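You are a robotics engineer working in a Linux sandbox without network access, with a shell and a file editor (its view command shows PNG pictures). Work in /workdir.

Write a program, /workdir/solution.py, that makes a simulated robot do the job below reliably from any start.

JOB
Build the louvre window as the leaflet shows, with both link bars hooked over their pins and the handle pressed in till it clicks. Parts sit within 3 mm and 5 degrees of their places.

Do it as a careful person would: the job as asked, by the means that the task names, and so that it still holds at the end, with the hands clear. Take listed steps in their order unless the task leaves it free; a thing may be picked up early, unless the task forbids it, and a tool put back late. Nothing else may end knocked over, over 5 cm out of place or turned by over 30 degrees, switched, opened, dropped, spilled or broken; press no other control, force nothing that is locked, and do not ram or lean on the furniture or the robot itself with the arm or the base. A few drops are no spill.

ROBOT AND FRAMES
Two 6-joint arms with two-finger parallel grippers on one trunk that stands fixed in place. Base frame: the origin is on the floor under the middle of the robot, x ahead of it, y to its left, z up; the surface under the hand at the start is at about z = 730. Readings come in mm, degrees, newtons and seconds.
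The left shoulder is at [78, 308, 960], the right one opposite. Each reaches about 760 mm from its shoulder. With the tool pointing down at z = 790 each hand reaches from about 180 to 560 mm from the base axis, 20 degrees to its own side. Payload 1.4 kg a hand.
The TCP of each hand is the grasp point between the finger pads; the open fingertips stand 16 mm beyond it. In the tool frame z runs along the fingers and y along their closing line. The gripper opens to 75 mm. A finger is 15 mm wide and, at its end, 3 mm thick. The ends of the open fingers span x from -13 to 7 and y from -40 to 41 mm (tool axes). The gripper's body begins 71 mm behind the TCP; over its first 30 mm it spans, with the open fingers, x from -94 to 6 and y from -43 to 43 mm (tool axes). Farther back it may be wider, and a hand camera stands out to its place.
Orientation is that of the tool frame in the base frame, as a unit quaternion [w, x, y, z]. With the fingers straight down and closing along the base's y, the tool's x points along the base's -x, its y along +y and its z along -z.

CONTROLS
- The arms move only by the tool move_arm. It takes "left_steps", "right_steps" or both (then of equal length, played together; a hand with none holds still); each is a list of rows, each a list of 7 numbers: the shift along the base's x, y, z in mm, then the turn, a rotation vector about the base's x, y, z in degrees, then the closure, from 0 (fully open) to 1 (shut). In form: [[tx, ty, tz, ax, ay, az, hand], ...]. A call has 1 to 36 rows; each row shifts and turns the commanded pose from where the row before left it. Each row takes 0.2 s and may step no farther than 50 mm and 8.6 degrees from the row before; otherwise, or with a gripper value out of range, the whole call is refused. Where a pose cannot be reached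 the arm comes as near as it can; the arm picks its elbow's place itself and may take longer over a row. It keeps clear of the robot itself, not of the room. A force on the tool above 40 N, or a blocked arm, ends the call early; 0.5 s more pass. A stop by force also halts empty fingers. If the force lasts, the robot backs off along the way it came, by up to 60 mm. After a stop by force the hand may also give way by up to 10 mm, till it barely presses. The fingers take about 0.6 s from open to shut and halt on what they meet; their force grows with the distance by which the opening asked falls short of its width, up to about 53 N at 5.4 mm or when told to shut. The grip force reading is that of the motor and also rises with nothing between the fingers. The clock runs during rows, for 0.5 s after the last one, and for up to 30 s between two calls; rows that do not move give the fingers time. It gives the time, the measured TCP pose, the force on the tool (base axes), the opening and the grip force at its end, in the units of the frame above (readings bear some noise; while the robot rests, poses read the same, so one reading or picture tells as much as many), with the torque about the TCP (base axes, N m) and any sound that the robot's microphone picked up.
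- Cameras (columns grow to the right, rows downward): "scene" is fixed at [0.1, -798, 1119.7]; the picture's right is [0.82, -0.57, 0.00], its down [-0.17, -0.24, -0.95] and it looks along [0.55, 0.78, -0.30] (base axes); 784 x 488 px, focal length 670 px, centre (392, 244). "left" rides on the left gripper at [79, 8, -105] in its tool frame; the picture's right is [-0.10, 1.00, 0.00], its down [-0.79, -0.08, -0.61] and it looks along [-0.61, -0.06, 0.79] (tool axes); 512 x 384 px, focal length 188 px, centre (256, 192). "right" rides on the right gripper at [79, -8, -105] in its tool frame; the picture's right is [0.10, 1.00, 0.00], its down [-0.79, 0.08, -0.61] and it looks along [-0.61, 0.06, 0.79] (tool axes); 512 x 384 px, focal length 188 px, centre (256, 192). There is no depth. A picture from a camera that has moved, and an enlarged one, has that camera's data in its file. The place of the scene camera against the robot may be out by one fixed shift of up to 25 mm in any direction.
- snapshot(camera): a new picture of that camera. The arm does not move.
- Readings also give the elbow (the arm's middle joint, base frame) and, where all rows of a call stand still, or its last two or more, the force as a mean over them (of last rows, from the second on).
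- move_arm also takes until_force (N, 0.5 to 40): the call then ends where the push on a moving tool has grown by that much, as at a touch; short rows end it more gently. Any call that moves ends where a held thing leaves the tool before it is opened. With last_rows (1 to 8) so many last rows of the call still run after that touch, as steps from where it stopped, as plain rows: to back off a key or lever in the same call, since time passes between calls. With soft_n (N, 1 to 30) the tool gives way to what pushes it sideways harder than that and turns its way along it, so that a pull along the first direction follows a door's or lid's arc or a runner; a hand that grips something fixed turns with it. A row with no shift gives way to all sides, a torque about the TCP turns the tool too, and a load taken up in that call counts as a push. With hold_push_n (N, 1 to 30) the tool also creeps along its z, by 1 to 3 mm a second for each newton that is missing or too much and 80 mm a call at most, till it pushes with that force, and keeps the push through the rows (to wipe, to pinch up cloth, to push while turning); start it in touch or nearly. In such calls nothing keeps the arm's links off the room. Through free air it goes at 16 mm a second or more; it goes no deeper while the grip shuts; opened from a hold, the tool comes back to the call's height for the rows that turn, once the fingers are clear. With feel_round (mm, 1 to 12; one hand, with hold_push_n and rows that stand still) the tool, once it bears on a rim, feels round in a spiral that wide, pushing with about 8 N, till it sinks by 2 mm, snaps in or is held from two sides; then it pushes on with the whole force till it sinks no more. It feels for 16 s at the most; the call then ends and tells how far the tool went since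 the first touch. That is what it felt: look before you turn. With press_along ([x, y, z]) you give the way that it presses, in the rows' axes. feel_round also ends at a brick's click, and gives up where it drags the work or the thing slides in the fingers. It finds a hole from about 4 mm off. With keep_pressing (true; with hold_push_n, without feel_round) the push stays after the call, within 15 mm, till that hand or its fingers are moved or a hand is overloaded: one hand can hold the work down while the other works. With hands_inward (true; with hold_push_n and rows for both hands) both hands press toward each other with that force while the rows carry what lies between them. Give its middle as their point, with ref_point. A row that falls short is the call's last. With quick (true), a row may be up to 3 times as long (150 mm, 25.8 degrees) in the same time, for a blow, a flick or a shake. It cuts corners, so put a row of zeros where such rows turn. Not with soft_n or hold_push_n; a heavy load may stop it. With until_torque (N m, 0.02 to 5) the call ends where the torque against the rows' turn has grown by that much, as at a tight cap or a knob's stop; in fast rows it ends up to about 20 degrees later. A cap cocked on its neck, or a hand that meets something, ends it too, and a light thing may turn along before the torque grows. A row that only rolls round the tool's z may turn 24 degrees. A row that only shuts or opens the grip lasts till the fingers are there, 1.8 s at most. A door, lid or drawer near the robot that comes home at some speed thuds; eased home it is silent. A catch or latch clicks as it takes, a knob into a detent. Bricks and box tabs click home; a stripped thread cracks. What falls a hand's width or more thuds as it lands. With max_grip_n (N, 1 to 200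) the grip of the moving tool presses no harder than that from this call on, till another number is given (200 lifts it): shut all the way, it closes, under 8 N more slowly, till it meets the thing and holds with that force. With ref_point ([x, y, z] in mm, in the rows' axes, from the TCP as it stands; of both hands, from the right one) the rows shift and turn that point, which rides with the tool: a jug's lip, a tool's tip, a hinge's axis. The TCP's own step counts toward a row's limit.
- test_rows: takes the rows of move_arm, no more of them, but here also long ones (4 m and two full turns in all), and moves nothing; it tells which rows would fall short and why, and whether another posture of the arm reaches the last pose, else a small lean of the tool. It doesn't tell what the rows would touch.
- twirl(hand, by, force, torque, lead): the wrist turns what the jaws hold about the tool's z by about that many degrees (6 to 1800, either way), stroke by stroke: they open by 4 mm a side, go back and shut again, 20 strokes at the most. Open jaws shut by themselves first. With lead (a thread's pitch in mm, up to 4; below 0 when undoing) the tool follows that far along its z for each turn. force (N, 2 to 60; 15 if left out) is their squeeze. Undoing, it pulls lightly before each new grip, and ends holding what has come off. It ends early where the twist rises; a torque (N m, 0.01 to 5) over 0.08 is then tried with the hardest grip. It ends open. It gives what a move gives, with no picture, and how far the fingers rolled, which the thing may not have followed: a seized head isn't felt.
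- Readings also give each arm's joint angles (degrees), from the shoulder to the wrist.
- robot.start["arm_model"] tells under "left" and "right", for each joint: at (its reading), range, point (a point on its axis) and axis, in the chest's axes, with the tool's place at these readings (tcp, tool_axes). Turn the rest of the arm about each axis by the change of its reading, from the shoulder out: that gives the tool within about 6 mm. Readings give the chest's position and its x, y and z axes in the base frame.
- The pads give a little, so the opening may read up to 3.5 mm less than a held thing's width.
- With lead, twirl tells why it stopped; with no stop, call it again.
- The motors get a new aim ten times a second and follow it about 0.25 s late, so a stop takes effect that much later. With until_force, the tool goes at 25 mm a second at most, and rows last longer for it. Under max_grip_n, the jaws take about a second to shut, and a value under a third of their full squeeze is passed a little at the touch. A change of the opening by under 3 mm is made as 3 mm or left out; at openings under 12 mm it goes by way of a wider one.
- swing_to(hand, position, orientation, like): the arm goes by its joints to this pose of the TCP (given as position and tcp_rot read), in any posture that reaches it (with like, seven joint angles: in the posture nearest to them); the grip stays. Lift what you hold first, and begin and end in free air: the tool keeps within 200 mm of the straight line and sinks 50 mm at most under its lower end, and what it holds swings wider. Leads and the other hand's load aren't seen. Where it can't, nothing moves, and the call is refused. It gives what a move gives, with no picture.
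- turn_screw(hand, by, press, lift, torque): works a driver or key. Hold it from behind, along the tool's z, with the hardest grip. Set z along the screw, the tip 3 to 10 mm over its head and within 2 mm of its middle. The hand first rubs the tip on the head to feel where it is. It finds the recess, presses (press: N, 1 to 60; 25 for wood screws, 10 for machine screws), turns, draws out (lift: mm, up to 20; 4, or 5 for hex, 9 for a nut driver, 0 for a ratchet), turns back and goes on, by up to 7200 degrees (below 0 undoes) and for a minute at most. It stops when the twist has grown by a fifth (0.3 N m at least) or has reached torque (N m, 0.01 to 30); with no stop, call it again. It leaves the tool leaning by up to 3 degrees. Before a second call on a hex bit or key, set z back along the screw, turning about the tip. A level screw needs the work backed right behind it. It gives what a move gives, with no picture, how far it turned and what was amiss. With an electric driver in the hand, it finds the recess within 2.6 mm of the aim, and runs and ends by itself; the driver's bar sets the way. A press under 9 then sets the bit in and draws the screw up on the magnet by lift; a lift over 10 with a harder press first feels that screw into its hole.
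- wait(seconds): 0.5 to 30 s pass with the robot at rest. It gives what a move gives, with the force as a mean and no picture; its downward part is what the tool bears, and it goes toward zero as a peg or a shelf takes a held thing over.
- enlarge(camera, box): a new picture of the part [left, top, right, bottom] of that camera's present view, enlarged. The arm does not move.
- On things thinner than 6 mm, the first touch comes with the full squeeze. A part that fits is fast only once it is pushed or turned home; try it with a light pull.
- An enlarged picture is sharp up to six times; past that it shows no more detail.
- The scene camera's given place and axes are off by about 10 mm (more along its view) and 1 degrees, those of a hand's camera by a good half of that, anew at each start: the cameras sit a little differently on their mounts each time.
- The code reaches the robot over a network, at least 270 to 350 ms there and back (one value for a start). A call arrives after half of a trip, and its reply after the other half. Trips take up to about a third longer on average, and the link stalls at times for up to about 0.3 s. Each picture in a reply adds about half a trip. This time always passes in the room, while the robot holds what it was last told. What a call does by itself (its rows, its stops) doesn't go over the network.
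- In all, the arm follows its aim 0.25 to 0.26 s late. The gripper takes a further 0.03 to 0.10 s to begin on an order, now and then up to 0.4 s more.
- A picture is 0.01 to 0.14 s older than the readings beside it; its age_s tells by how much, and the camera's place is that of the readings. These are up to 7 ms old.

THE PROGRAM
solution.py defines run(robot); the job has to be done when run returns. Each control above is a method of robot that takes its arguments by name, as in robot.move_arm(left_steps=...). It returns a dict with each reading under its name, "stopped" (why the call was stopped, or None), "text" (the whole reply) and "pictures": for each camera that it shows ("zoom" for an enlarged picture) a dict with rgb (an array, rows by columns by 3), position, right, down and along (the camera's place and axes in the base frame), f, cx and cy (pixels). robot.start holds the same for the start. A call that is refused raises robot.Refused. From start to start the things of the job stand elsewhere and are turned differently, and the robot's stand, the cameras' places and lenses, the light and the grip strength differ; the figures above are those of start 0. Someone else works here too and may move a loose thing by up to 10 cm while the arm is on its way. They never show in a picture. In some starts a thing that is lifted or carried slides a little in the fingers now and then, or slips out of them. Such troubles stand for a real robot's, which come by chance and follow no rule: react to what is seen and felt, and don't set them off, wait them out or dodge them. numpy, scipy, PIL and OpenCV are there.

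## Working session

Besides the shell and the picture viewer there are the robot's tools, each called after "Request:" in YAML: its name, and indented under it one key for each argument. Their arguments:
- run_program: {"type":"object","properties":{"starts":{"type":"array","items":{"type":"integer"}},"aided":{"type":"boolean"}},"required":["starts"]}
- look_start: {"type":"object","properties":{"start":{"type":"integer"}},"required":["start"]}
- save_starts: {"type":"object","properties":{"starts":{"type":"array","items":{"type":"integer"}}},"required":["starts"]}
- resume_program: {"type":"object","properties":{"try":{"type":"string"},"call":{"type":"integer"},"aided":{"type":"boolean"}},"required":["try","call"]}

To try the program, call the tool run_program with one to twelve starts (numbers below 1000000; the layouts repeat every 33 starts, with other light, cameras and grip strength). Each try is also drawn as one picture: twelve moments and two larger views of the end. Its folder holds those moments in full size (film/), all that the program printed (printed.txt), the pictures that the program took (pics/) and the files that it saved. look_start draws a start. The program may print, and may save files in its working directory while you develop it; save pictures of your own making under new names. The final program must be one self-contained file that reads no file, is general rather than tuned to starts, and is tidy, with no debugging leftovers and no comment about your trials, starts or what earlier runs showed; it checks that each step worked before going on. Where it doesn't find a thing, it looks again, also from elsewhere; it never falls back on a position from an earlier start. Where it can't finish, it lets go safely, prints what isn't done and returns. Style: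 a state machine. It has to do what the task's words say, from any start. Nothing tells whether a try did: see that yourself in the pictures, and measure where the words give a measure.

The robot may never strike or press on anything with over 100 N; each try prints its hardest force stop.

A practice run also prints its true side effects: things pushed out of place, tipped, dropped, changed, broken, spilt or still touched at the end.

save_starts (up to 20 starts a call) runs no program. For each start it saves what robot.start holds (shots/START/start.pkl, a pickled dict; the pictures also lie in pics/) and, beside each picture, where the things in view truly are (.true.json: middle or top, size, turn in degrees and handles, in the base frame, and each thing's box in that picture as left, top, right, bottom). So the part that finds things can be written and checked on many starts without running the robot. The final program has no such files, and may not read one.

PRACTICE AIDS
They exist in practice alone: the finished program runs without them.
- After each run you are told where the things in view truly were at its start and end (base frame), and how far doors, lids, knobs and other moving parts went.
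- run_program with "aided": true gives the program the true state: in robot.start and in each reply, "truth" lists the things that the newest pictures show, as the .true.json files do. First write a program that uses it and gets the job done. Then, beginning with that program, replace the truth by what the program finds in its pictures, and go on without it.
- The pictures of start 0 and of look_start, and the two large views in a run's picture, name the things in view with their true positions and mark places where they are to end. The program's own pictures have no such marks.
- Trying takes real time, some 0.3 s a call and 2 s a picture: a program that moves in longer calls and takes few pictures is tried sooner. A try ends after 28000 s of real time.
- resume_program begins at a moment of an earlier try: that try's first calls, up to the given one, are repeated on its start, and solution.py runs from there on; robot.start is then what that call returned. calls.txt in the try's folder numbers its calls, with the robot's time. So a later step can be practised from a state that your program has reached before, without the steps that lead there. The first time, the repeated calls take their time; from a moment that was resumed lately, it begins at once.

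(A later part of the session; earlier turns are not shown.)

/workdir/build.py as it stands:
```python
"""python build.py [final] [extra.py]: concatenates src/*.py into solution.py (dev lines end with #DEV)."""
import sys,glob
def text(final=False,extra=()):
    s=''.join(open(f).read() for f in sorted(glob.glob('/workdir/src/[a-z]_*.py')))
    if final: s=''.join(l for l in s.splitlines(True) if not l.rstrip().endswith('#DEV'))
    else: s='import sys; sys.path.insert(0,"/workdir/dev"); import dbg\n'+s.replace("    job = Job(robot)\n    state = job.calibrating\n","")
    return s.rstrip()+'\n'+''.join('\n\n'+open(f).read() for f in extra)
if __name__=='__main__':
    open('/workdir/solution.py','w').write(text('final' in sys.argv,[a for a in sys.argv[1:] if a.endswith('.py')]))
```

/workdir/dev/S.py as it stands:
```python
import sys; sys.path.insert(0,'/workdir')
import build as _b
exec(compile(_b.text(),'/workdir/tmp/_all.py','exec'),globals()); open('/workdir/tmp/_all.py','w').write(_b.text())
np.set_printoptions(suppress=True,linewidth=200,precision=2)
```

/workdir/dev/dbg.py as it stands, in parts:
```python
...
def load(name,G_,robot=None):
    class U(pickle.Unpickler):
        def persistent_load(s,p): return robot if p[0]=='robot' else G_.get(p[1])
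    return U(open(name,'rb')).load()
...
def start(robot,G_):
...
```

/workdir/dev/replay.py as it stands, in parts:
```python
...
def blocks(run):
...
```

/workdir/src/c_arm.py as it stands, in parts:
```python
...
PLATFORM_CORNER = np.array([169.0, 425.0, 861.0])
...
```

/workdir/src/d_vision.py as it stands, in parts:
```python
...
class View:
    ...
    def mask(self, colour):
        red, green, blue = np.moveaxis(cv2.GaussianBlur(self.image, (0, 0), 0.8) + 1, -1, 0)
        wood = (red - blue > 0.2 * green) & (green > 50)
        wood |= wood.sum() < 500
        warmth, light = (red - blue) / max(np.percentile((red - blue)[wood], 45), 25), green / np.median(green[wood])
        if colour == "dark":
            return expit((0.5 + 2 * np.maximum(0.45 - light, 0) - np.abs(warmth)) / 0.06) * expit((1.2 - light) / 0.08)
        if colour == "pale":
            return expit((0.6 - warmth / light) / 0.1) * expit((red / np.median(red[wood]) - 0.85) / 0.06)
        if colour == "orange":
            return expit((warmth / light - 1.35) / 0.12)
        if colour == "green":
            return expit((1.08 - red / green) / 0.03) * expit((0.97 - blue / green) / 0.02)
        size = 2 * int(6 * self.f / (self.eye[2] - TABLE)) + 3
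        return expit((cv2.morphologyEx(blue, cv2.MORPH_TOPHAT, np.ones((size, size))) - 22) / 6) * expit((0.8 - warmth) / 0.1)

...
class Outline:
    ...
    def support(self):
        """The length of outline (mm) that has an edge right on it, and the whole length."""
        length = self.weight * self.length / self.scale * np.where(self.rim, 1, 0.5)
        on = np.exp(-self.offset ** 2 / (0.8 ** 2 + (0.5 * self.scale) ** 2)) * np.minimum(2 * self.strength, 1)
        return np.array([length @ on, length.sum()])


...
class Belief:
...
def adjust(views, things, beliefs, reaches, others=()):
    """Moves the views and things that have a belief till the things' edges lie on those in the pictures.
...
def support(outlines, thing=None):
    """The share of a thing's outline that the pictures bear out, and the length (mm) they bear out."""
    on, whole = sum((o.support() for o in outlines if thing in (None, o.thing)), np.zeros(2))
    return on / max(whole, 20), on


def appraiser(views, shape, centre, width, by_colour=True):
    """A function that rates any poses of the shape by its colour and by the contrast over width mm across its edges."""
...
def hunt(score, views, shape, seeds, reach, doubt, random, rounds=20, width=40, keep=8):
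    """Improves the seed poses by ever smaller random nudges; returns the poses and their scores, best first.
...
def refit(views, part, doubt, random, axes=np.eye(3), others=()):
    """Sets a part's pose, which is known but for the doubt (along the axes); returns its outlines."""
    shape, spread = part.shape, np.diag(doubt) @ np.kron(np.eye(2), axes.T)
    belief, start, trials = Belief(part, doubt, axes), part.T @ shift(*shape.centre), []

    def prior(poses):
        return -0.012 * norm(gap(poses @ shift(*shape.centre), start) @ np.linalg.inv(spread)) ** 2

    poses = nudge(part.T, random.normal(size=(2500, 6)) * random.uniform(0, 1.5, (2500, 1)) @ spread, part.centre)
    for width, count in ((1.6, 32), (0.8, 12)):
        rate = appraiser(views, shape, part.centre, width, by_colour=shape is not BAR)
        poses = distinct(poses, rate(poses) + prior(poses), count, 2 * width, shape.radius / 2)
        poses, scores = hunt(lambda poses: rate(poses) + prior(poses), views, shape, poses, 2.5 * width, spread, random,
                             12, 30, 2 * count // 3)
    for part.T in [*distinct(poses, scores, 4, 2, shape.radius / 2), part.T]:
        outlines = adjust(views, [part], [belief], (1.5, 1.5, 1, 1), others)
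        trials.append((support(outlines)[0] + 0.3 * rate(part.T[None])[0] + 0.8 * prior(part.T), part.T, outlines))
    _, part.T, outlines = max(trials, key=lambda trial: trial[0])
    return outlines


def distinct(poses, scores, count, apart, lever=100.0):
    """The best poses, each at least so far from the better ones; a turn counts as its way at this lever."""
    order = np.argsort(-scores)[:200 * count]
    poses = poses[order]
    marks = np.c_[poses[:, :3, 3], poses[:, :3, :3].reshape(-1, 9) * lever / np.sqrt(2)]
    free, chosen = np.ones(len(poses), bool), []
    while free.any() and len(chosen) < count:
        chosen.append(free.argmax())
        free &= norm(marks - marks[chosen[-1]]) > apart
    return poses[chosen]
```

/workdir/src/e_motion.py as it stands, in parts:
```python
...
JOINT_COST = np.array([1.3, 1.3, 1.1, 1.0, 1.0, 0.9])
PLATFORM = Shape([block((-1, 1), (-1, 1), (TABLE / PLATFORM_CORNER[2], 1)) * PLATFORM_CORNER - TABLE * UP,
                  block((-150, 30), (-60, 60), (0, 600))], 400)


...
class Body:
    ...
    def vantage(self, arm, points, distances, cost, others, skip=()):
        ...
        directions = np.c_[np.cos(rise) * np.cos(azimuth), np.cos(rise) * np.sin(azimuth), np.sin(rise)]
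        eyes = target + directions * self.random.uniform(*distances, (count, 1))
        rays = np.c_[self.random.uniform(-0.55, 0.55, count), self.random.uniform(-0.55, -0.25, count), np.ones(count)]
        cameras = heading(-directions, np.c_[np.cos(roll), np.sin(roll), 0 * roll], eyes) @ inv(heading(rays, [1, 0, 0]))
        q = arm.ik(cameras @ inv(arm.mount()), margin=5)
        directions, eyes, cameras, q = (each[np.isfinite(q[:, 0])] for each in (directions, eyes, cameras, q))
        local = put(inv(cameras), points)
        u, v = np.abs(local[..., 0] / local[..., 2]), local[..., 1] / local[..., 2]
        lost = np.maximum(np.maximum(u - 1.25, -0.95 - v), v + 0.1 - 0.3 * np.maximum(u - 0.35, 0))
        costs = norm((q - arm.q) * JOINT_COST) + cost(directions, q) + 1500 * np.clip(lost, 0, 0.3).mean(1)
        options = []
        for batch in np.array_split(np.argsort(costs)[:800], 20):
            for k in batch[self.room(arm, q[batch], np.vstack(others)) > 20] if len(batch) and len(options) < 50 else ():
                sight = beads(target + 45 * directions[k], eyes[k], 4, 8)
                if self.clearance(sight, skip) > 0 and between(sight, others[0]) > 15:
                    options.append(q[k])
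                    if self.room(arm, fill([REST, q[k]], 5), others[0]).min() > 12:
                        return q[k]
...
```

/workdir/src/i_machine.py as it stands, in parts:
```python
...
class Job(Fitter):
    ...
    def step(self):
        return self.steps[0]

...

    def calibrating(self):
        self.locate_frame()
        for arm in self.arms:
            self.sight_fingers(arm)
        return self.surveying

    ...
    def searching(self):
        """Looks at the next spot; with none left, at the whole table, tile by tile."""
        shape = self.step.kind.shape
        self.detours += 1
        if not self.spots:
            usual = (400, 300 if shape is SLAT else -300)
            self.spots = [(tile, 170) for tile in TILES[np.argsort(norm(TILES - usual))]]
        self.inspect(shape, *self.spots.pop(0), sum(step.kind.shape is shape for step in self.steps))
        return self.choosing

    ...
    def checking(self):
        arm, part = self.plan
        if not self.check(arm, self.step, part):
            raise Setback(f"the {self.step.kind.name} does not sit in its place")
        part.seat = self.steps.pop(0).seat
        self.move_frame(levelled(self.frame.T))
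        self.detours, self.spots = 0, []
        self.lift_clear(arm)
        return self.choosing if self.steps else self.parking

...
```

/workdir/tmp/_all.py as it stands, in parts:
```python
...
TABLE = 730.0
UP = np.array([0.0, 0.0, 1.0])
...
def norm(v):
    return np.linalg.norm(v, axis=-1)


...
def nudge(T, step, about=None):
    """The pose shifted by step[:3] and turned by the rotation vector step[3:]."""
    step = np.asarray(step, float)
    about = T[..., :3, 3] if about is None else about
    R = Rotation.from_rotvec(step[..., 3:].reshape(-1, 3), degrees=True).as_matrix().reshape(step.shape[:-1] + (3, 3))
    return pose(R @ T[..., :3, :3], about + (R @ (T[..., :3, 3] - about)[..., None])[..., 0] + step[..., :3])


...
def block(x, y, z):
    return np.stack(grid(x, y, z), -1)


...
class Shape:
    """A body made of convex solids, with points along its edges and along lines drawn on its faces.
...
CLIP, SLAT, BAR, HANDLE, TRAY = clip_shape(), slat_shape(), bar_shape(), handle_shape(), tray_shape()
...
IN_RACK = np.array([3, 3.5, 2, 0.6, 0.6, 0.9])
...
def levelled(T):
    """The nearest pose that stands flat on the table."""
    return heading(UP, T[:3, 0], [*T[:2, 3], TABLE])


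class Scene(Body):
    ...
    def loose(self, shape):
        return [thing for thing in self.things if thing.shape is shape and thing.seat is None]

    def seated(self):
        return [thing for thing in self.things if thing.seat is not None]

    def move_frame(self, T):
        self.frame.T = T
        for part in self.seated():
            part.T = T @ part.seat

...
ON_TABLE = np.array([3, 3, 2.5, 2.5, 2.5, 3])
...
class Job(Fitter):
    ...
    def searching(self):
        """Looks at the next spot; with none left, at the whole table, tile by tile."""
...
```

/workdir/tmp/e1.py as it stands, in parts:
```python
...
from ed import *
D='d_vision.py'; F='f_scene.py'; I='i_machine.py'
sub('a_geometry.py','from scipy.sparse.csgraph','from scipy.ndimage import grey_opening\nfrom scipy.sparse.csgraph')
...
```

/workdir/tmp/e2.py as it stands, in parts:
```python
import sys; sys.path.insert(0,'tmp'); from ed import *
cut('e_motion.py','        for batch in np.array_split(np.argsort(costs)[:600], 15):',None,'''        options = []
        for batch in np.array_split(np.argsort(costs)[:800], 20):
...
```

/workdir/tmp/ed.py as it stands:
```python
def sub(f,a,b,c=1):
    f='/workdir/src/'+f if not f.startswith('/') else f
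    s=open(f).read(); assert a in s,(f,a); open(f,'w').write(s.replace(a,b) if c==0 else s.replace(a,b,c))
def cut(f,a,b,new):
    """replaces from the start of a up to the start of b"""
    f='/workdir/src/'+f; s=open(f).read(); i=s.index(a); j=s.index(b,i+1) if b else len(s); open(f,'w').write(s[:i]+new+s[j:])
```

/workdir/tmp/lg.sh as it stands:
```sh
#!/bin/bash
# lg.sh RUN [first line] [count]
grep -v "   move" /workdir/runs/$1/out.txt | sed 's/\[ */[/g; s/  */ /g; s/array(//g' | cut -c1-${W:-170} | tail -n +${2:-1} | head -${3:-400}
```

View /workdir/tmp/s1.png

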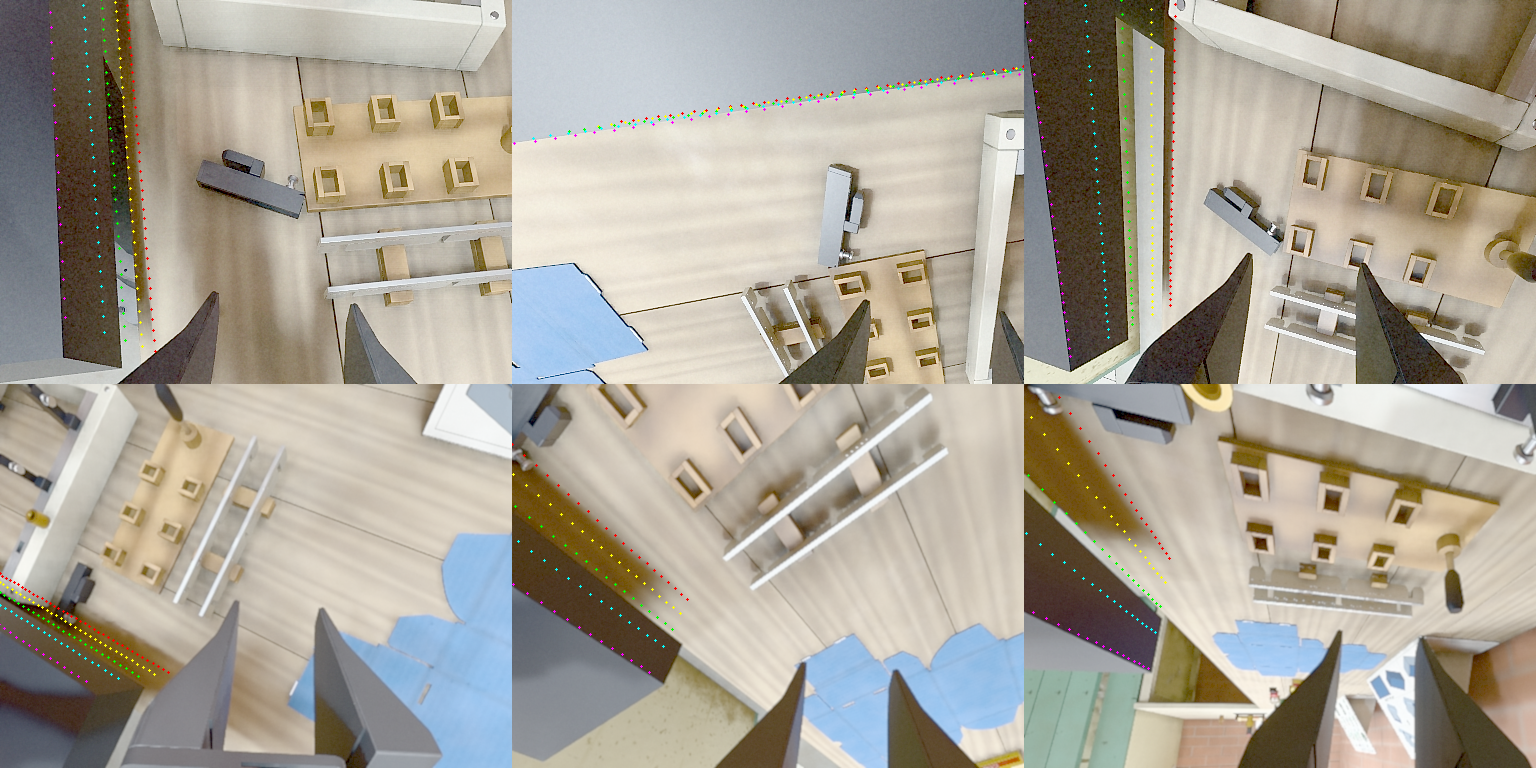

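```bash
cd /workdir; sed -n '338,352p;366,376p' runs/028_start79/out.txt | sed 's/\[ */[/g; s/  */ /g' | cut -c1-330; grep -n "left_joint" runs/028_start79/replies.txt | sed -n '222,230p' | cut -c1-120; cat src/c_arm.py | sed -n 1,188p
```

```text
[1085] routing left 55.34210259142136
[1085] STATE lining_up call 219 step 3
[1104] move right 13 to [439.3 -304.9 931.6] err [0.1 0.7 3. ] dq [0.1 -0.5 -0. 0.1 -0. 0.1] F [1.4 -0.8 1.3] w 56.4 
[1104] move left 41 to [397.5 -151.1 877.5] err [-0.2 0.8 -4.8] dq [-0.1 2.2 -3.4 2.3 -0.3 0.7] F [-3.6 7.8 -1.4] w 29.9 
[1107] FIT 61 frame left 0.72 2169 [0. 0.5 -3.3 0.3 0.3 0. ] 
[1114] FIT 62 frame right 0.66 1548 [-0.6 0.7 -0.6 -0.1 0.4 0.2] 
[1114] match [515, 518]
[1115] FIT 63 frame right 0.66 1549 [-0.6 0.6 -0.5 -0.1 0.4 0.2] 
[1121] FIT 64 part [70.] 0.70 361 [-1.3 -0.1 -3.7 -0.1 -0.1 0.3] | in frame [100.3 85.3 96.5] true [101. 85. 96.] tilt 1 yaw 1.0
[1123] FIT 65 gauge 0.71 368 [-1.4 -0.2 -3.6 -0.3 -0.2 0.5] | in frame [100.3 85.2 96.6] true [101. 85. 96.] tilt 1 yaw 1.0
[1129] move left 6 to [399.6 -155.2 857.1] err [0.9 0.3 0.4] dq [0. -0.2 0.4 -0.6 0.2 1.2] F [-0.2 0.4 0.3] w 29.9 
[1133] move left 6 to [399.6 -155.2 857.1] err [-0.8 2.3 -4.3] dq [0. 0.4 0.1 0.2 0. 1.2] F [-4.5 7.4 -0.9] w 29.9 
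[1135] CUT None ['left hand out of reach, approached as far as the arm can: row 2 (row 2: joint 6 at its end (1 is at the shoulder); short by 7.0 mm and 1.0 degrees)']
[1135] move left 6 to [399.6 -155.2 857.1] err [-0. 4.9 4. ] dq [-0.1 0.2 -1.3 2. 0.4 1.1] F [0.6 -4.8 -1.6] w 29.9 STOPPED
[1135] SETBACK an arm was stopped on its way
[1164] move left 7 to [399.6 -155.3 857.8] err [-0.2 -0.1 3.1] dq [0.1 -1.1 1.6 -1.1 0.2 0.5] F [-0.9 2.7 0.4] w 29.9 
[1167] move left 6 to [399.6 -155.3 857.8] err [-1.1 -0.8 -3.7] dq [0.2 0.6 -0.3 -0. -0. 0.6] F [0.4 -1.8 -0.5] w 29.9 
[1169] CUT None ['left hand out of reach, approached as far as the arm can: row 2 (row 2: joint 6 at its end (1 is at the shoulder); short by 8.0 mm and 1.0 degrees)']
[1169] move left 6 to [399.6 -155.3 857.8] err [-0.5 3.2 2.3] dq [0. -0.2 -0. 0.8 0.5 0.5] F [2.5 -4.9 -1.1] w 29.9 STOPPED
[1169] SETBACK an arm was stopped on its way
[1169] STATE recovering call 237 step 3
[1171] move left 3 to [399.1 -152. 880.1] err [1. -0. -0.5] dq [-0.1 1. -1.8 1. 0.1 0. ] F [-4. 7.7 -0.8] w 29.9 
[1171] STATE routing call 238 step 3
[1171] routing left inf
[1171] STATE passing call 238 step 3
[1182] move left 17 to [360.2 -109.6 946.9] err [-2.6 -3.5 2.2] dq [0.7 -0.8 0.5 -0.9 1.1 0.2] F [3.8 -0.8 -0.3] w 29.9 
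# ---------------------------------------------------------------- the arms

UPPER_ARM, FOREARM, WRIST, ELBOW_BEND = 264.0, 252.24, 73.9, 13.76
WRIST_TO_TCP = np.array([44.0, 0.0, 166.3])
JOINT_LOW = np.array([-148, -88, 2, -88, 2, -118.0])
JOINT_HIGH = np.array([173, 118, 175, 88, 178, 118.0])
STIFFNESS = np.array([80, 80, 80, 10, 10, 10.0])
FULL_OPENING, SHUT = 75.0, 1.5
PLATFORM_CORNER = np.array([169.0, 425.0, 861.0])
FINGER_Z = (-50, -42, -32, -26, -13, -6, 16)
FINGER_BACK = (-100, -80, -55, -48, -33, -27, -7)
FINGER_THICKNESS = (24, 20, 15, 12, 8.5, 7, 3)
LINK_BALLS = (beads((0, 0, 60), (0, 0, UPPER_ARM), 42),
              beads((0, 0, 0), (0, 0, FOREARM - 40), 46),
              np.vstack([beads((0, 0, 0), (0, 0, WRIST), 38), beads((-25, 0, WRIST), (-70, 0, WRIST), 37)]))
PALM_BALLS = np.vstack([beads((-44, 0, -100), (-44, 0, -170), 32), beads((0, 0, -125), (70, 0, -125), 8)]
                       + [beads((-84, y, -68), (-10, y, -68), 20) for y in (-24, 0, 24)] + [(88, y, -122, 19) for y in (-8, 8)])


def finger_balls():
    """Balls that fill the finger on the tool's +y side, with its pad at y = 0."""
    rows, z = [], 14.3
    while z > FINGER_Z[0]:
        r = np.interp(z, FINGER_Z, FINGER_THICKNESS) / 2
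        rows.append(beads((6.5 - r, r, z), (np.interp(z, FINGER_Z, FINGER_BACK) + 1.3 * r, r, z), r + 0.3, 2 * r))
        z -= 1.9 * r
    rib = beads((3, 0, -8), (3, 0, -64), 4.5, 8)
    rib[:, 1] = np.interp(rib[:, 2], FINGER_Z, FINGER_THICKNESS) - 3
    return np.vstack([*rows, rib, beads((-4, 12, -58), (-88, 12, -58), 13, 21)])


def fingertips(opening):
    """The ends of both fingers, in the tool's axes."""
    tip = np.vstack([block((-4.5, 5.5), (0, 2.5), [15.1]), block((-17, 6.5), (0, 4.8), [0])]) + [0, opening / 2, 0]
    shape = Shape([tip, tip * [1, -1, 1]], 1)
    shape.weight[shape.points[:, 2] < 1] = 0
    return shape


FINGER_BALLS = finger_balls()


def hand_balls(opening):
    """The gripper and its camera as balls in the tool's axes, for one opening or several."""
    finger = FINGER_BALLS + np.multiply.outer(opening, [[0, 0.5, 0, 0]])
    palm = np.broadcast_to(PALM_BALLS, np.shape(opening) + PALM_BALLS.shape)
    return np.concatenate([finger, finger * [1, -1, 1, 1], palm], -2)


def camera_pose(picture):
    axes = np.array([picture["right"], picture["down"], picture["along"]]).T
    return pose(Rotation.from_matrix(axes).as_matrix(), picture["position"])


class Arm:
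    """One arm: its kinematics, the errors of its readings, and what it holds.

    Plans are made in true joint angles; the motors' readings differ from those by an offset and a sag.
    The errors are: six joint offsets, the sag of two wrist joints, five for the base and six for the camera.
    """

    def __init__(self, side, start):
        self.side, self.sign = side, 1 if side == "right" else -1
        self.drawn_base = shift(60, -300 * self.sign, start["chest position"][2])
        self.errors = np.zeros(19)
        self.held, self.closure, self.trail = None, 0.0, collections.deque(maxlen=16)
        self.read(start)
        self.aim, self.lead = self.motors.copy(), np.zeros(6)
        self.lens = start["pictures"][side]
        self.drawn_mount = inv(self.fk(self.motors, self.drawn_base)) @ camera_pose(self.lens)

    def base(self, errors=None):
        return nudge(self.drawn_base, (self.errors if errors is None else errors)[..., 8:13] @ np.eye(5, 6))

    def links(self, q, base=None):
        """Poses of the upper arm, forearm, wrist and tool."""
        q = np.moveaxis(q, -1, 0)
        base = self.base() if base is None else base
        upper = base @ turn("z", self.sign * q[0]) @ shift(20, 0, 0) @ turn("y", q[1])
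        fore = upper @ shift(0, 0, UPPER_ARM) @ turn("y", q[2] - ELBOW_BEND)
        wrist = fore @ shift(0, 0, FOREARM) @ turn("y", q[3] + ELBOW_BEND)
        roll = turn("x", self.sign * (q[4] - 90)) @ turn("z", self.sign * q[5])
        return upper, fore, wrist, wrist @ shift(0, 0, WRIST) @ roll @ shift(*WRIST_TO_TCP)

    def fk(self, q, base=None):
        return self.links(q, base)[3]

    def ik(self, T, margin=2.0):
        """Joint angles for tool poses; NaN where the arm can't get there with this many degrees to spare."""
        T = inv(self.base()) @ T
        wrist = put(T, -WRIST_TO_TCP)
        azimuth = np.degrees(np.arctan2(wrist[..., 1], wrist[..., 0]))
        M = turn("z", -azimuth) @ T
        pitch = np.arctan2(M[..., 0, 2], M[..., 2, 2]) % (2 * np.pi)
        out = norm(wrist[..., :2]) - 20 - WRIST * np.sin(pitch)
        up = wrist[..., 2] - WRIST * np.cos(pitch)
        cosine = (out ** 2 + up ** 2 - UPPER_ARM ** 2 - FOREARM ** 2) / (2 * UPPER_ARM * FOREARM)
        bend = np.arccos(np.clip(cosine, -1, 1))
        lift = np.arctan2(out, up) - np.arctan2(FOREARM * np.sin(bend), UPPER_ARM + FOREARM * np.cos(bend))
        q = np.degrees(np.stack([self.sign * np.radians(azimuth), lift, bend, pitch - lift - bend,
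                                 self.sign * np.arcsin(np.clip(-M[..., 1, 2], -1, 1)),
                                 self.sign * np.arctan2(M[..., 1, 0], M[..., 1, 1])], -1))
        q += [0, 0, ELBOW_BEND, -ELBOW_BEND, 90, 0]
        return np.where((self.room(q) > margin)[..., None], q, np.nan)

    def room(self, q):
        """Degrees left to the nearest joint limit, or to a nearly straight elbow."""
        motors = q - self.errors[:6]
        limits = np.minimum(motors - JOINT_LOW, JOINT_HIGH - motors).min(-1)
        return np.minimum(limits, (motors[..., 2] - ELBOW_BEND - 14) / 2)

    def gravity(self, q):
        """Rough torques (N m) of the arm's weight on its joints."""
        a, b, c = (np.radians(q[..., 1:k].sum(-1) - bend) for k, bend in ((2, 0), (3, ELBOW_BEND), (4, 0)))
        side = np.radians(q[..., 4] - 90)
        wrist = np.sin(c) * (0.96 + 0.48 * np.cos(side))
        elbow = wrist + 5.1 * np.sin(b)
        return np.stack([0 * a, elbow + 8.2 * np.sin(a), elbow, wrist, -0.48 * np.sin(side) * np.cos(c), 0 * a], -1)

    def deflection(self, q, errors=None):
        """True joint angles less the motors' readings."""
        errors = self.errors if errors is None else errors
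        return errors[..., :6] + errors[..., 6:8] @ np.eye(6)[3:5] * self.gravity(q)

    def friction(self, q):
        """Degrees by which each joint trails its command."""
        return [0.12, 0.25, 0.2, 0.28, 0.33, 0.2] + np.abs(self.gravity(q)) * [0, 0.06, 0.035, 0, 0, 0]

    def yielding(self, q, force, point):
        """Degrees by which the commands have to lead the joints for a force (N) at a point that rides with the tool."""
        tool = self.fk(q)[..., None, :, :]
        moved = self.fk(q[..., None, :] + 0.01 * np.eye(6)) @ inv(tool) @ pose(p=point)[..., None, :, :]
        levers = np.degrees(moved[..., :3, 3] - point[..., None, :]) / 10
        return np.degrees(levers @ force / STIFFNESS)

    def bearing(self, q):
        """Degrees by which the commands have to lead the joints to bear the held part."""
        if not self.held:
            return np.zeros_like(q)
        return self.yielding(q, self.held.shape.load * UP, put(self.fk(q) @ self.grip, self.held.shape.centre))

    def mount(self, errors=None):
        return self.drawn_mount @ nudge(np.eye(4), (self.errors if errors is None else errors)[..., 13:])

    def camera(self, motors, errors=None):
        return self.fk(motors + self.deflection(motors, errors), self.base(errors)) @ self.mount(errors)

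    @property
    def q(self):
        return self.motors + self.deflection(self.motors)

    @property
    def tool(self):
        return self.fk(self.q)

    def read(self, reply):
        """Takes over the readings; the finer pose reading sharpens the joint angles."""
        q = np.delete(reply[self.side + "_joint angles"], 2)
        axes = Rotation.from_quat(np.roll(reply[self.side + "_tcp_rot"], -1)).as_matrix()
        T, trust = self.fk(q, self.drawn_base), np.array([1, 1, 1, 1.6, 1.6, 1.6]) / 0.1
        J = gap(self.fk(q + 0.01 * np.eye(6), self.drawn_base), T).T * trust[:, None] / 0.01
        miss = gap(pose(axes, reply[self.side + "_position"]), T) * trust
        self.motors = q + np.linalg.solve(J.T @ J + np.eye(6) / 0.04 ** 2, J.T @ miss)
        self.opening = reply[self.side + "_width"]
        self.force = np.array(reply.get(self.side + "_mean force", reply[self.side + "_contact_force"]))
        if self.held:
            self.held.T = self.tool @ self.grip

    def balls(self, q, opening):
        """Upper arm, forearm, wrist and hand as balls, in this order."""
        return np.concatenate([carry(T, balls) for T, balls in
                               zip(self.links(q), [*LINK_BALLS, hand_balls(opening)])], -2)

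    def own_room(self, q, balls):
        """The least distance from the wrist, the hand and its load to the arm's own base, upper arm and forearm.

        The robot also keeps the hand off its platform, going by the motors' readings.
        """
        upper, fore = (T[..., None, :3, 3] for T in self.links(q)[:2])
        palm = put(self.fk(q - self.deflection(q), self.drawn_base), PALM_BALLS[:, :3])
        room = ((np.abs(palm) - PLATFORM_CORNER).max(-1) - PALM_BALLS[:, 3]).min(-1)
        balls = balls[..., len(LINK_BALLS[0]) + len(LINK_BALLS[1]):, :]
        for a, b in ((self.base()[:3, 3] - 100 * UP, upper), (upper, fore)):
            share = np.clip(np.sum((balls[..., :3] - a) * unit(b - a), -1) / norm(b - a), 0, 1)
            room = np.minimum(room, (norm(balls[..., :3] - a - share[..., None] * (b - a)) - balls[..., 3]).min(-1) - 51)
        return room
```

```bash
cd /workdir; python - <<'E'
import sys; sys.path.insert(0,'dev')
import replay,pickle
B=replay.blocks('028_start79')
for r in B[218:238]:
    if r['method']=='move_arm': print(r['n'],r.get('left_joint angles'),r.get('left_contact_force'))
s=pickle.load(open('shots/13/start.pkl','rb'))
print([(j['range']) for j in s['arm_model']['left']['joints']] if 'joints' in s['arm_model']['left'] else s['arm_model']['left'])
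import glob,numpy as np
Q=np.array([r[k] for d in glob.glob('runs/02[678]_start*') for r in replay.blocks(d[5:]) for k in('left_joint angles','right_joint angles') if k in r])
print(Q.min(0),Q.max(0))
E
grep -h "CUT" runs/02[678]_start*/out.txt | cut -c1-220
```

```text
219 [-5.7, 20.8, 0.0, 118.2, 10.7, 35.8, 96.4] [1.7, 1.6, 0.4]
220 [53.4, 58.5, 0.0, 37.0, 69.3, 92.1, -93.8] [-4.8, 6.2, -0.7]
221 [59.5, 65.1, 0.0, 33.3, 76.5, 100.8, -115.5] [-3.6, 7.8, -1.4]
226 [59.6, 64.0, 0.0, 39.3, 70.0, 101.3, -115.5] [-0.2, 0.4, 0.3]
227 [59.6, 64.6, 0.0, 39.0, 70.7, 101.1, -115.5] [-4.5, 7.4, -0.9]
228 [59.5, 64.3, 0.0, 37.6, 72.6, 101.5, -115.6] [0.6, -4.8, -1.6]
229 [59.4, 66.7, 0.0, 28.5, 79.7, 101.6, -115.6] [-3.9, 5.8, -1.0]
230 [59.6, 64.6, 0.0, 31.8, 77.6, 101.6, -115.6] [-2.0, 4.5, -3.0]
235 [59.7, 63.4, 0.0, 39.8, 69.8, 101.3, -115.6] [-0.9, 2.7, 0.4]
236 [59.8, 65.0, 0.0, 37.9, 70.9, 101.1, -115.6] [0.4, -1.8, -0.5]
237 [59.6, 64.2, 0.0, 38.2, 71.7, 101.6, -115.6] [2.5, -4.9, -1.1]
238 [59.5, 66.1, 0.0, 30.0, 78.2, 101.7, -115.6] [-4.0, 7.7, -0.8]
{'at': [52.33, 33.33, 0.0, 64.78, 81.51, 89.6, 52.15], 'range': [[-148.0, 173.0], [-88.0, 118.0], [0.0, 0.0], [2.0, 175.0], [-88.0, 88.0], [2.0, 178.0], [-118.0, 118.0]], 'point': [[60.0, 300.0, -40.9], [72.2, 284.2, 0.0], [72.2, 284.2, 0.0], [160.8, 169.3, 220.6], [314.2, -29.4, 245.4], [338.7, -61.0, 171.7], [314.5, -30.1, 136.1]], 'axis': [[0.0, 0.0, -1.0], [0.7916, 0.6111, 0.0], [0.0, 0.0, 0.0], [0.7916, 0.6111, 0.0], [0.7916, 0.6111, 0.0], [0.6111, -0.7916, 0.0067], [0.0015, 0.0096, 1.0]], 'slides': [False, False, False, False, False, False, False], 'tcp': [270.3, -31.2, 5.2], 'tool_axes': [[-1.0, 0.0033, 0.0015], [0.0033, 1.0, -0.0096], [-0.0015, -0.0096, -1.0]]}
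[-117.   -46.8    0.    23.4  -75.8   10.3 -115.6] [ 80.3  79.8   0.  164.   83.6 154.  112.9]
[1961] CUT None ['left hand out of reach, approached as far as the arm can: row 6 (row 6: the arm would meet the other arm; short by 6.0 mm and 1.0 degrees)']
[ 663] CUT stopped in row 10 (left hand): the arm was blocked; the commanded pose is now the measured one []
[1409] CUT stopped in row 10 (left hand): the arm was blocked; the commanded pose is now the measured one []
[1547] CUT stopped in row 10 (left hand): the arm was blocked; the commanded pose is now the measured one []
[1666] CUT stopped in row 10 (left hand): the arm was blocked; the commanded pose is now the measured one []
[1777] CUT stopped in row 10 (left hand): the arm was blocked; the commanded pose is now the measured one []
[1937] CUT stopped in row 10 (left hand): the arm was blocked; the commanded pose is now the measured one []
[1969] CUT None ["left hand out of reach, approached as far as the arm can: row 4 (row 4: the arm would meet the robot's body; short by 4.0 mm and 0.0 degrees)"]
[1190] CUT stopped in row 10 (left hand): the arm was blocked; the commanded pose is now the measured one []
[1298] CUT stopped in row 10 (left hand): the arm was blocked; the commanded pose is now the measured one []
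[1415] CUT stopped in row 10 (left hand): the arm was blocked; the commanded pose is now the measured one []
[1535] CUT stopped in row 10 (left hand): the arm was blocked; the commanded pose is now the measured one []
[1648] CUT stopped in row 10 (left hand): the arm was blocked; the commanded pose is now the measured one []
[2252] CUT None ['right hand out of reach, approached as far as the arm can: row 4 (row 4: the arm would meet the other arm; short by 6.0 mm and 0.0 degrees)']
[2620] CUT None ['right hand out of reach, approached as far as the arm can: row 1 (row 1: the arm would meet the other arm; short by 7.0 mm and 1.0 degrees)']
[2686] CUT None ['right hand out of reach, approached as far as the arm can: row 3 (row 3: the arm would meet the other arm; short by 7.0 mm and 1.0 degrees)']
[2824] CUT stopped in row 6 (left hand): the held thing left the tool; the commanded pose is now the measured one []
[3708] CUT None ["right hand out of reach, approached as far as the arm can: row 7 (row 7: the arm would meet the robot's body; short by 18.0 mm and 3.0 degrees)"]
[1294] CUT stopped in row 1 (right hand): the force on the tool passed its limit at 40 N (the readings are from after the stop); the commanded pose is now the measured one []
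[1650] CUT None ["left hand out of reach, approached as far as the arm can: row 1 (row 1: the arm can't take that pose from this posture; short by 0.0 mm and 3.0 degrees)"]
[ 896] CUT stopped in row 4 (right hand): the force on the tool passed its limit at 44 N (the readings are from after the stop); the commanded pose is now the measured one []
[1131] CUT stopped in row 4 (right hand): the force on the tool passed its limit at 44 N (the readings are from after the stop); the commanded pose is now the measured one []
[1977] CUT stopped in row 4 (right hand): the force on the tool passed its limit at 41 N (the readings are from after the stop); the commanded pose is now the measured one []
[1884] CUT stopped in row 3 (right hand): the held thing left the tool; the commanded pose is now the measured one []
[1135] CUT None ['left hand out of reach, approached as far as the arm can: row 2 (row 2: joint 6 at its end (1 is at the shoulder); short by 7.0 mm and 1.0 degrees)']
[1169] CUT None ['left hand out of reach, approached as far as the arm can: row 2 (row 2: joint 6 at its end (1 is at the shoulder); short by 8.0 mm and 1.0 degrees)']
```

```bash
cd /workdir; W=150 tmp/lg.sh 028_start69 | grep -n -A22 "STATE picking call .* step 9" | grep -v "frame\|STATE choo" | head -50;  W=150 tmp/lg.sh 028_start69 | grep -A14 "STATE searching call .* step 10" | grep -v "frame\|STATE choo" | head -20; echo; W=150 tmp/lg.sh 028_start133 | grep -B6 -A16 "SETBACK"| grep -v "frame\|STATE choo"
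```

```text
353:[1762] STATE picking call 379 step 9
354-[1772] FIT 130 part [46.] 0.46 107 [0.4 2.9 0.2 -0. -0. -1.1] | err [-1.5 0.8 -1. ]
355-[1772] SETBACK the link bar is not where it was
356-[1772] STATE recovering call 381 step 9
358-[1775] picks [('right', [460., -249., 747.]), 147, 340), ('right', [461., -288., 747.]), 143, 0)]
359:[1775] STATE picking call 381 step 9
360-[1783] FIT 131 part [80.] 0.80 208 [-0.8 0.4 0.4 0. -0.1 0.1] | err [-1.7 -0.2 -0.7]
361-[1789] closed right short 5.5 width 3.9 4 [-1.1 0.9 2.6 -1.4 0.2 3. ]
362-[1792] STATE routing call 387 step 9
363-[1792] routing right 119.64124175066138
364-[1792] STATE lining_up call 387 step 9
373-[1851] change [-1.6 1.3 0.6 -1.6 1.8 1.1] now [-2.1 1.1 22.2 -2.1 1.5 22. ]
374-[1851] STATE inserting call 400 step 9
375-[1867] peck 0 0 [0.8 0.2 6.3 0.8 0.1 6.5] [-1.3 0.1 0.5]
376-[1875] pressed 7 0 [0.3 0.2 0.1 0.3 1.2 0.1] [-1. -2.4 -0.4]
377-[1879] STATE checking call 408 step 9
[1901] STATE searching call 413 step 10
[1921] standing gleaming [([460.6, -248.5, 737. , -0. , 0. , -0.5]), 0.44)]
[1921] stray [461.7 -248.8 749. ] 0.44 0.56 974 [0. 0. 1.]
[1921] FIT 144 strays
[1923] picks [('right', [462., -249., 749.]), 21, 116)]
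[1923] STATE searching call 419 step 10
[1943] standing gleaming [([461.4, -247.8, 737.9, 0. , -0. , -0.6]), 0.81)]
[1944] stray [463.1 -247.9 750.4] 0.81 0.65 1103 [0. 0. 1.]
[1945] FIT 145 strays
[1946] picks [('right', [463., -248., 750.]), 13, 78)]
[1946] STATE picking call 425 step 10
[1957] FIT 146 part [85.] 0.85 383 [-0. -0.4 0.9 1. -0.1 -0. ] | err [1.1 -1.3 3.3]
[1963] closed right short 0.4 width 3.6 4 [0.2 -0.1 0.4 0. 0.3 0.1]
[1965] STATE routing call 431 step 10

[1864] picks [('right', [513., -295., 746.]), 23, 0)]
[1864] STATE picking call 426 step 10
[1875] FIT 142 part [76.] 0.76 356 [-1.1 0.2 1.1 -0.4 0. -0.3] | err [0.2 2.4 -1. ]
[1881] closed right short 1.7 width 3.6 4 [-0.6 0.1 1.7 -0.1 0.1 0. ]
[1884] HEARD 432 stopped in row 3 (right hand): the held thing left the tool; the commanded pose is now the measured one
[1884] CUT stopped in row 3 (right hand): the held thing left the tool; the commanded pose is now the measured one []
[1884] SETBACK the part has slipped out
[1884] STATE recovering call 432 step 10
[1886] picks [('right', [514., -294., 743.]), 51, 280)]
[1886] STATE searching call 432 step 10
[1904] standing gleaming [([508.5, -294.5, 735. , 0. , -0. , -0. ]), 0.55)]
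[1905] stray [509.3 -294.4 747.3] 0.55 0.73 1261 [0. 0. 1.]
[1905] FIT 143 strays
[1907] picks [('right', [509., -294., 747.]), 5, 0)]
[1907] STATE picking call 438 step 10
[1917] FIT 144 part [82.] 0.82 376 [0.8 1. 2.1 -0.7 -0. 0.2] | err [1.1 3.6 1.4]
[1923] closed right short 0.7 width 3.6 4 [2.1 -0.6 1.5 0. -0.3 -0. ]
[1925] STATE routing call 444 step 10
[1926] routing right 4.606187688468755
[1926] STATE lining_up call 444 step 10
```

```bash
cd /workdir; python - <<'E'
import sys; sys.path.insert(0,'tmp')
from ed import *
D='d_vision.py'
sub(D,'''            return expit((0.5 + 2 * np.maximum(0.45 - light, 0) - np.abs(warmth)) / 0.06) * expit((1.2 - light) / 0.08)
''','''            grey = np.minimum((0.5 + 2 * np.maximum(0.45 - light, 0) - warmth) / 0.06, (0.3 - (blue - red - 8) / green) / 0.03)
            return expit(grey) * expit((1.2 - light) / 0.08)
''')
cut(D,'    poses = nudge(part.T, random.normal(size=(2500, 6))','def distinct(','''    seeds = nudge(part.T, random.normal(size=(2500, 6)) * random.uniform(0, 1.5, (2500, 1)) @ spread, part.centre)
    guess, centre = part.T, part.centre
    for by_colour in (False,) if shape is BAR else (True, False):
        poses = seeds
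        for width, count in ((1.6, 32), (0.8, 12)):
            rate = appraiser(views, shape, centre, width, by_colour)
            poses = distinct(poses, rate(poses) + prior(poses), count, 2 * width, shape.radius / 2)
            poses, scores = hunt(lambda poses: rate(poses) + prior(poses), views, shape, poses, 2.5 * width, spread,
                                 random, 12, 30, 2 * count // 3)
        for part.T in [*distinct(poses, scores, 4, 2, shape.radius / 2), guess]:
            outlines = adjust(views, [part], [belief], (1.5, 1.5, 1, 1), others)
            trials.append((support(outlines)[0] + 0.8 * prior(part.T), part.T, outlines))
        merits = [merit for merit, _, _ in trials] + 0.3 * rate(np.array([T for _, T, _ in trials]))
        _, part.T, outlines = trials[merits.argmax()]
        if support(outlines)[0] > 0.68:
            break
    return outlines


''')
sub('c_arm.py','''JOINT_LOW = np.array([-148, -88, 2, -88, 2, -118.0])
JOINT_HIGH = np.array([173, 118, 175, 88, 178, 118.0])''','''JOINT_LOW = np.array([-144, -84, 6, -84, 6, -114.0])
JOINT_HIGH = np.array([169, 114, 171, 84, 174, 114.0])''')
sub('e_motion.py','''PLATFORM = Shape([block((-1, 1), (-1, 1), (TABLE / PLATFORM_CORNER[2], 1)) * PLATFORM_CORNER - TABLE * UP,
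                  block((-150, 30), (-60, 60), (0, 600))], 400)
''','''TRUNK = block((-150, 30), (-60, 60), (0, 600))
SLAB = block((-1, 1), (-1, 1), (0.92, 1)) * PLATFORM_CORNER - TABLE * UP
PLATFORM = Shape([SLAB, TRUNK], 400, boxes=[np.vstack([SLAB, [0, 0, 0]]), TRUNK])
''')
sub('e_motion.py','''        lost = np.maximum(np.maximum(u - 1.25, -0.95 - v), v + 0.1 - 0.3 * np.maximum(u - 0.35, 0))
''','''        share = np.clip((PLATFORM_CORNER[2] - points[:, 2]) / (eyes[:, 2:] - points[:, 2]), 0, 1)
        behind_platform = (PLATFORM_CORNER[0] - points[:, 0] - share * (eyes[:, :1] - points[:, 0])) / 200
        lost = np.max([u - 1.25, -0.95 - v, v + 0.1 - 0.3 * np.maximum(u - 0.35, 0), behind_platform], 0)
''')
E
cat > tmp/t1.py <<'E'
import sys,glob,time; sys.path.insert(0,'dev'); sys.path.insert(0,'tmp')
from S import *
import S as SS, replay
for run,sts in (('028_start76',('242_searching','262_searching','248_searching','254_searching')),('028_start79',('327_searching','333_searching','375_searching'))):
  for st in sts:
    J=replay.job(SS,run,st); print(run,st,J.spots[:1]); J.searching()
for f in ('028_start76/fit/075','028_start76/fit/079','028_start79/fit/018','028_start69/fit/002','028_start69/fit/130'):
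    tag,views,item,before,frame=dbg.load('runs/%s.pkl'%f,vars(SS)); item.T=before; t=time.time()
    o=refit(views,item,ON_TABLE if item.shape is CLIP else IN_RACK,np.random.default_rng(0)); T=min(views[0].truth,key=lambda t:norm(item.centre-t.get('centre',[0,0,0])))
    print(f,tag,support(o),item.centre-T['centre'],time.time()-t)
E
python tmp/t1.py
```

```text
028_start76 242_searching [(array([ 259.78, -273.68,  733.58]), np.float64(148.21890189541855))]
[   6] stray [ 259.42 -280.07  737.79] 0.97 0.73 1126 [ 0.11  0.99 -0.01]
028_start76 262_searching [(array([ 260.23, -278.69,  736.48]), np.float64(148.21890189541855))]
[   9] stray [ 258.84 -279.49  737.52] 0.71 0.71 1144 [ 0.11  0.99 -0.01]
028_start76 248_searching []
[  13] stray [ 260.26 -281.63  737.02] 0.88 0.76 858 [ 0.12  0.99 -0.01]
028_start76 254_searching [(array([ 330., -150.]), 170)]
[  17] stray [ 259.86 -278.58  736.54] 0.97 0.82 1253 [ 0.13  0.99 -0.  ]
[  17] stray [260.13  -8.11 750.97] 0.54 0.50 338 [ 0.94 -0.34  0.01]
028_start79 327_searching []
[  20] stray [ 196.73 -242.07  739.1 ] 0.82 0.61 622 [0.13 0.99 0.02]
028_start79 333_searching [(array([ 330., -150.]), 170)]
[  23] stray [ 195.49 -240.85  738.36] 0.68 0.67 620 [0.07 1.   0.01]
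028_start79 375_searching [(array([ 330., -150.]), 170)]
[  26] stray [ 196.31 -241.01  738.26] 0.79 0.64 867 [ 0.12  0.99 -0.  ]
028_start76/fit/075 part [39. 33. 26. 22.] (np.float64(0.8611850703563884), np.float64(383.79905874186494)) [-1.11  0.4  -0.46] 0.5375914573669434
028_start76/fit/079 part [38. 31. 23. 19.] (np.float64(0.8783136256756932), np.float64(383.81641507580343)) [-1.45 -0.14  0.01] 0.4054877758026123
028_start79/fit/018 part [57. 37. 29. 34.] (np.float64(0.7117216104927754), np.float64(301.3413231698085)) [0.97 2.59 5.83] 0.7786729335784912
028_start69/fit/002 part [5. 0. 1. 2.] (np.float64(0.0712236194685306), np.float64(33.942128504069075)) [23.91 48.44 -1.56] 0.5889112949371338
028_start69/fit/130 part [46.] (np.float64(0.47570204662664967), np.float64(108.90451484276271)) [-0.86  0.73 -0.6 ] 0.6866974830627441
```

```bash
cd /workdir; python - <<'E'
import sys; sys.path.insert(0,'tmp')
from ed import *
sub('i_machine.py','''        self.move_frame(levelled(self.frame.T))
        self.detours, self.spots = 0, []
''','''        if not self.missing(part.shape):
            self.things = [thing for thing in self.things if thing not in self.loose(part.shape)]
        self.move_frame(levelled(self.frame.T))
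        self.detours, self.spots = 0, []
''')
sub('i_machine.py','sum(step.kind.shape is shape for step in self.steps))','self.missing(shape))')
sub('i_machine.py','''    def calibrating(self):''','''    def missing(self, shape):
        """How many parts of a shape are still to be seated."""
        return sum(step.kind.shape is shape for step in self.steps)

    def calibrating(self):''')
E
cat tmp/pl.py; cat tmp/mockrun.py | head -70
```

```text
import sys,time,os; sys.path.insert(0,'dev')
from S import *; import S as SS, world
dbg.G=vars(SS); dbg.log=lambda *a:0
for k in map(int,sys.argv[1:]):
    S=world.build(vars(SS),k,'Job'); S.things=[t for t in S.things if t.shape is not CLIP]; out=[]
    for st in STEPS:
        kd=st.kind
        S.things.remove(S.loose(kd.shape)[0]) if S.loose(kd.shape) else 0
        v=[(S.placings(a,st,kd.grasps,kd.widths).min(1)+kd.costs).min() for a in S.arms]
        out.append('%s/%s'%tuple('%d'%x if np.isfinite(x) else '-' for x in v))
        t=Thing(kd.shape,S.frame.T@st.seat); t.seat=st.seat; S.things.append(t)
    print(k,S.frame.T[:2,3].round(),' '.join(out),flush=True)
import sys,time,os; sys.path.insert(0,'dev')
from S import *; import S as SS, world
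dbg.G=vars(SS)
class V:
    def __init__(s,arm): s.arm=arm; s.T=arm.camera(arm.motors); s.T_read=s.T
SS.refit=lambda *a,**k:[]; SS.register=SS.refit; SS.support=lambda *a:(1,1000)
q=dbg.log; dbg.log=lambda *a:q(*a) if a[0] in('goal blocked','no route','drags') else None
for k in map(int,sys.argv[1:]):
    S=world.build(vars(SS),k,'Job'); S.surveyed=True; S.frame.merit=1; S.look=lambda arm,*a,**k:V(arm)
    n=len(S.loose(CLIP)); S.steps=S.steps[6-n:] if n<6 else S.steps
    ci=S.close_in; ph=S.press_home; dr=S.drag
    def close_in(arm,part,grasp,width):
        sf=S.set_fingers
        def f(a,o): S.robot.least[a.side]=width; sf(a,o)
        S.set_fingers=f; ci(arm,part,grasp,width); S.set_fingers=sf
    def drag(d): T=d.part.T; S.robot.least[d.arm.side]=0; dr(d); d.part.T=d.motion@T; d.part.merit=1
    S.gauge=lambda *a,**k:1.; S.make_out=S.gauge; S.relocate_frame=lambda:0; wt=S.watch; WQ=[]
    def watch(arm,step,q):
        r=wt(arm,step,q); o=S.other(arm); WQ.append(-1 if r is REST else int(100*abs(unit((o.fk(r)@o.mount())[:3,3]-put(S.frame.T@step.seat,step.kind.shape.centre))@arm.fk(q)[:3,1]))); return r
    S.watch=watch; S.close_in=close_in; S.drag=drag; S.inspect=lambda *a:0; S.press_home=lambda arm,step:S.glide(arm,S.goal(arm,step))
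    for a in S.arms: a.friction=lambda q:np.zeros(6); a.yielding=lambda q,f,p:0*q
    state=S.choosing; t0=time.time(); seq=''
    while state and S.detours<9:
        seq+=state.__name__[:2]+' '
        try: state=state()
        except Setback as e: print('  setback',12-len(S.steps),state.__name__,e); S.detours+=1; state=S.recovering
    print(k,'OK' if not S.steps else 'FAIL',n,seq.replace('ro ','').replace('ch pi ','').replace('li in ch ','| '),'calls',S.robot.n,'sim %d'%S.robot.t,'cpu %d'%(time.time()-t0),WQ,flush=True)
```

```bash
cd /workdir; export OMP_NUM_THREADS=1; (timeout 400 python tmp/pl.py $(seq 0 2 32) > tmp/o1.txt 2>&1 & timeout 400 python tmp/pl.py $(seq 1 2 31) > tmp/o2.txt 2>&1; wait); sort -n tmp/o1.txt tmp/o2.txt | cut -c1-130
```

```text
0 [416.  44.] 7/114 1/55 0/32 68/31 33/4 20/1 38/77 10/23 4/8 3/39 15/3 30/1
1 [453.  34.] 19/121 3/77 0/34 92/51 50/8 30/1 63/176 17/40 6/11 3/38 31/4 61/2
2 [434.  39.] 33/111 2/61 0/40 78/20 35/4 20/1 81/64 17/24 5/10 3/84 11/3 21/1
3 [418. 104.] 5/- 0/83 0/50 52/53 23/10 19/3 21/118 7/45 4/17 3/109 5/4 8/2
4 [350. 145.] 1/114 0/77 0/53 21/18 16/5 15/3 9/62 4/35 2/17 3/- 3/4 1/1
5 [464.  49.] 24/140 4/82 0/45 91/54 50/12 26/2 69/204 18/48 6/16 3/59 23/4 58/2
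6 [422.  39.] 8/114 1/56 0/32 77/32 34/4 21/1 41/78 12/23 5/8 3/39 17/3 40/1
7 [393.  46.] 9/80 1/51 0/34 54/7 24/3 19/1 27/39 9/17 4/7 3/80 5/3 8/0
8 [398. -60.] 18/54 4/24 1/19 106/6 54/1 35/0 61/27 20/8 8/4 3/5 82/3 83/0
9 [372.  47.] 3/81 0/48 0/29 46/10 23/2 19/0 17/45 6/16 4/5 3/76 6/3 11/0
10 [360.  -4.] 0/6 1/1 4/0 22/55 32/29 52/19 4/27 7/8 19/4 3/3 21/7 67/14
11 [430.  86.] 6/161 1/82 0/49 58/53 31/10 19/2 31/146 8/45 4/16 3/70 9/4 18/2
12 [415.  84.] 8/124 1/76 0/49 53/31 23/5 19/2 24/77 8/35 4/16 3/139 5/4 7/1
13 [315. -50.] 4/29 1/19 0/17 53/1 33/0 24/0 19/8 7/4 4/3 3/4 48/3 71/0
14 [433.  38.] 18/115 2/60 0/35 79/29 36/5 21/1 62/74 16/26 5/9 3/53 17/3 38/1
15 [379.  97.] 2/111 0/66 0/45 35/20 20/4 17/1 17/64 5/26 3/11 3/- 4/3 3/1
16 [447. 109.] 50/58 33/110 30/- 2/4 0/19 0/68 16/22 6/63 4/171 58/- 3/5 0/44
17 [341. -70.] 6/32 2/19 0/17 77/1 49/0 31/0 37/10 16/5 5/3 3/4 -/3 66/0
18 [419. -27.] 22/79 4/36 1/21 121/10 52/2 31/0 66/44 19/14 7/5 3/18 38/3 64/0
19 [343.  47.] 2/65 0/36 0/27 34/5 20/1 18/0 14/29 5/10 4/5 3/60 4/3 7/0
20 [425. 123.] 7/- 1/105 0/59 51/57 21/15 17/4 20/111 7/56 4/21 3/- 4/5 5/3
21 [445.  92.] 15/- 1/90 0/53 68/55 32/12 19/4 53/113 12/49 5/19 3/- 7/4 13/2
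22 [339.  13.] 2/52 0/31 0/20 42/4 25/0 19/0 16/20 5/7 4/4 3/10 7/3 15/0
23 [407.  51.] 9/103 1/54 0/35 60/17 28/4 19/1 30/61 9/20 4/8 3/74 6/3 11/0
24 [387.  75.] 4/109 0/56 0/36 45/18 21/4 18/1 19/62 6/21 4/8 3/- 4/3 6/0
25 [453. 150.] 15/- 1/143 0/80 52/80 23/33 17/6 48/222 10/81 5/37 3/- 4/11 7/8
26 [476.  38.] 49/- 6/81 1/50 94/52 54/9 26/3 148/113 26/43 7/17 3/79 22/4 60/2
27 [398. 164.] 16/4 19/17 30/61 0/75 0/- 2/- 2/34 5/61 10/112 3/5 3/- 1/-
28 [400. 104.] 5/121 0/77 0/51 42/25 20/5 17/2 16/70 6/35 3/16 3/- 4/4 4/1
29 [431.  45.] 19/114 2/63 0/38 78/24 34/5 20/1 59/69 16/26 5/10 3/73 12/3 23/1
30 [394. 140.] 3/155 0/87 0/67 32/28 18/7 15/4 14/76 6/39 2/22 3/- 3/4 1/1
31 [380.   1.] 7/59 1/34 0/23 70/5 33/1 20/0 39/26 10/9 5/4 3/21 12/3 25/0
32 [479. -64.] 59/83 17/52 4/22 -/49 102/6 55/0 -/129 61/22 20/7 5/17 -/3 179/1
```

```bash
cd /workdir; python build.py
```

```text
(no output)
```

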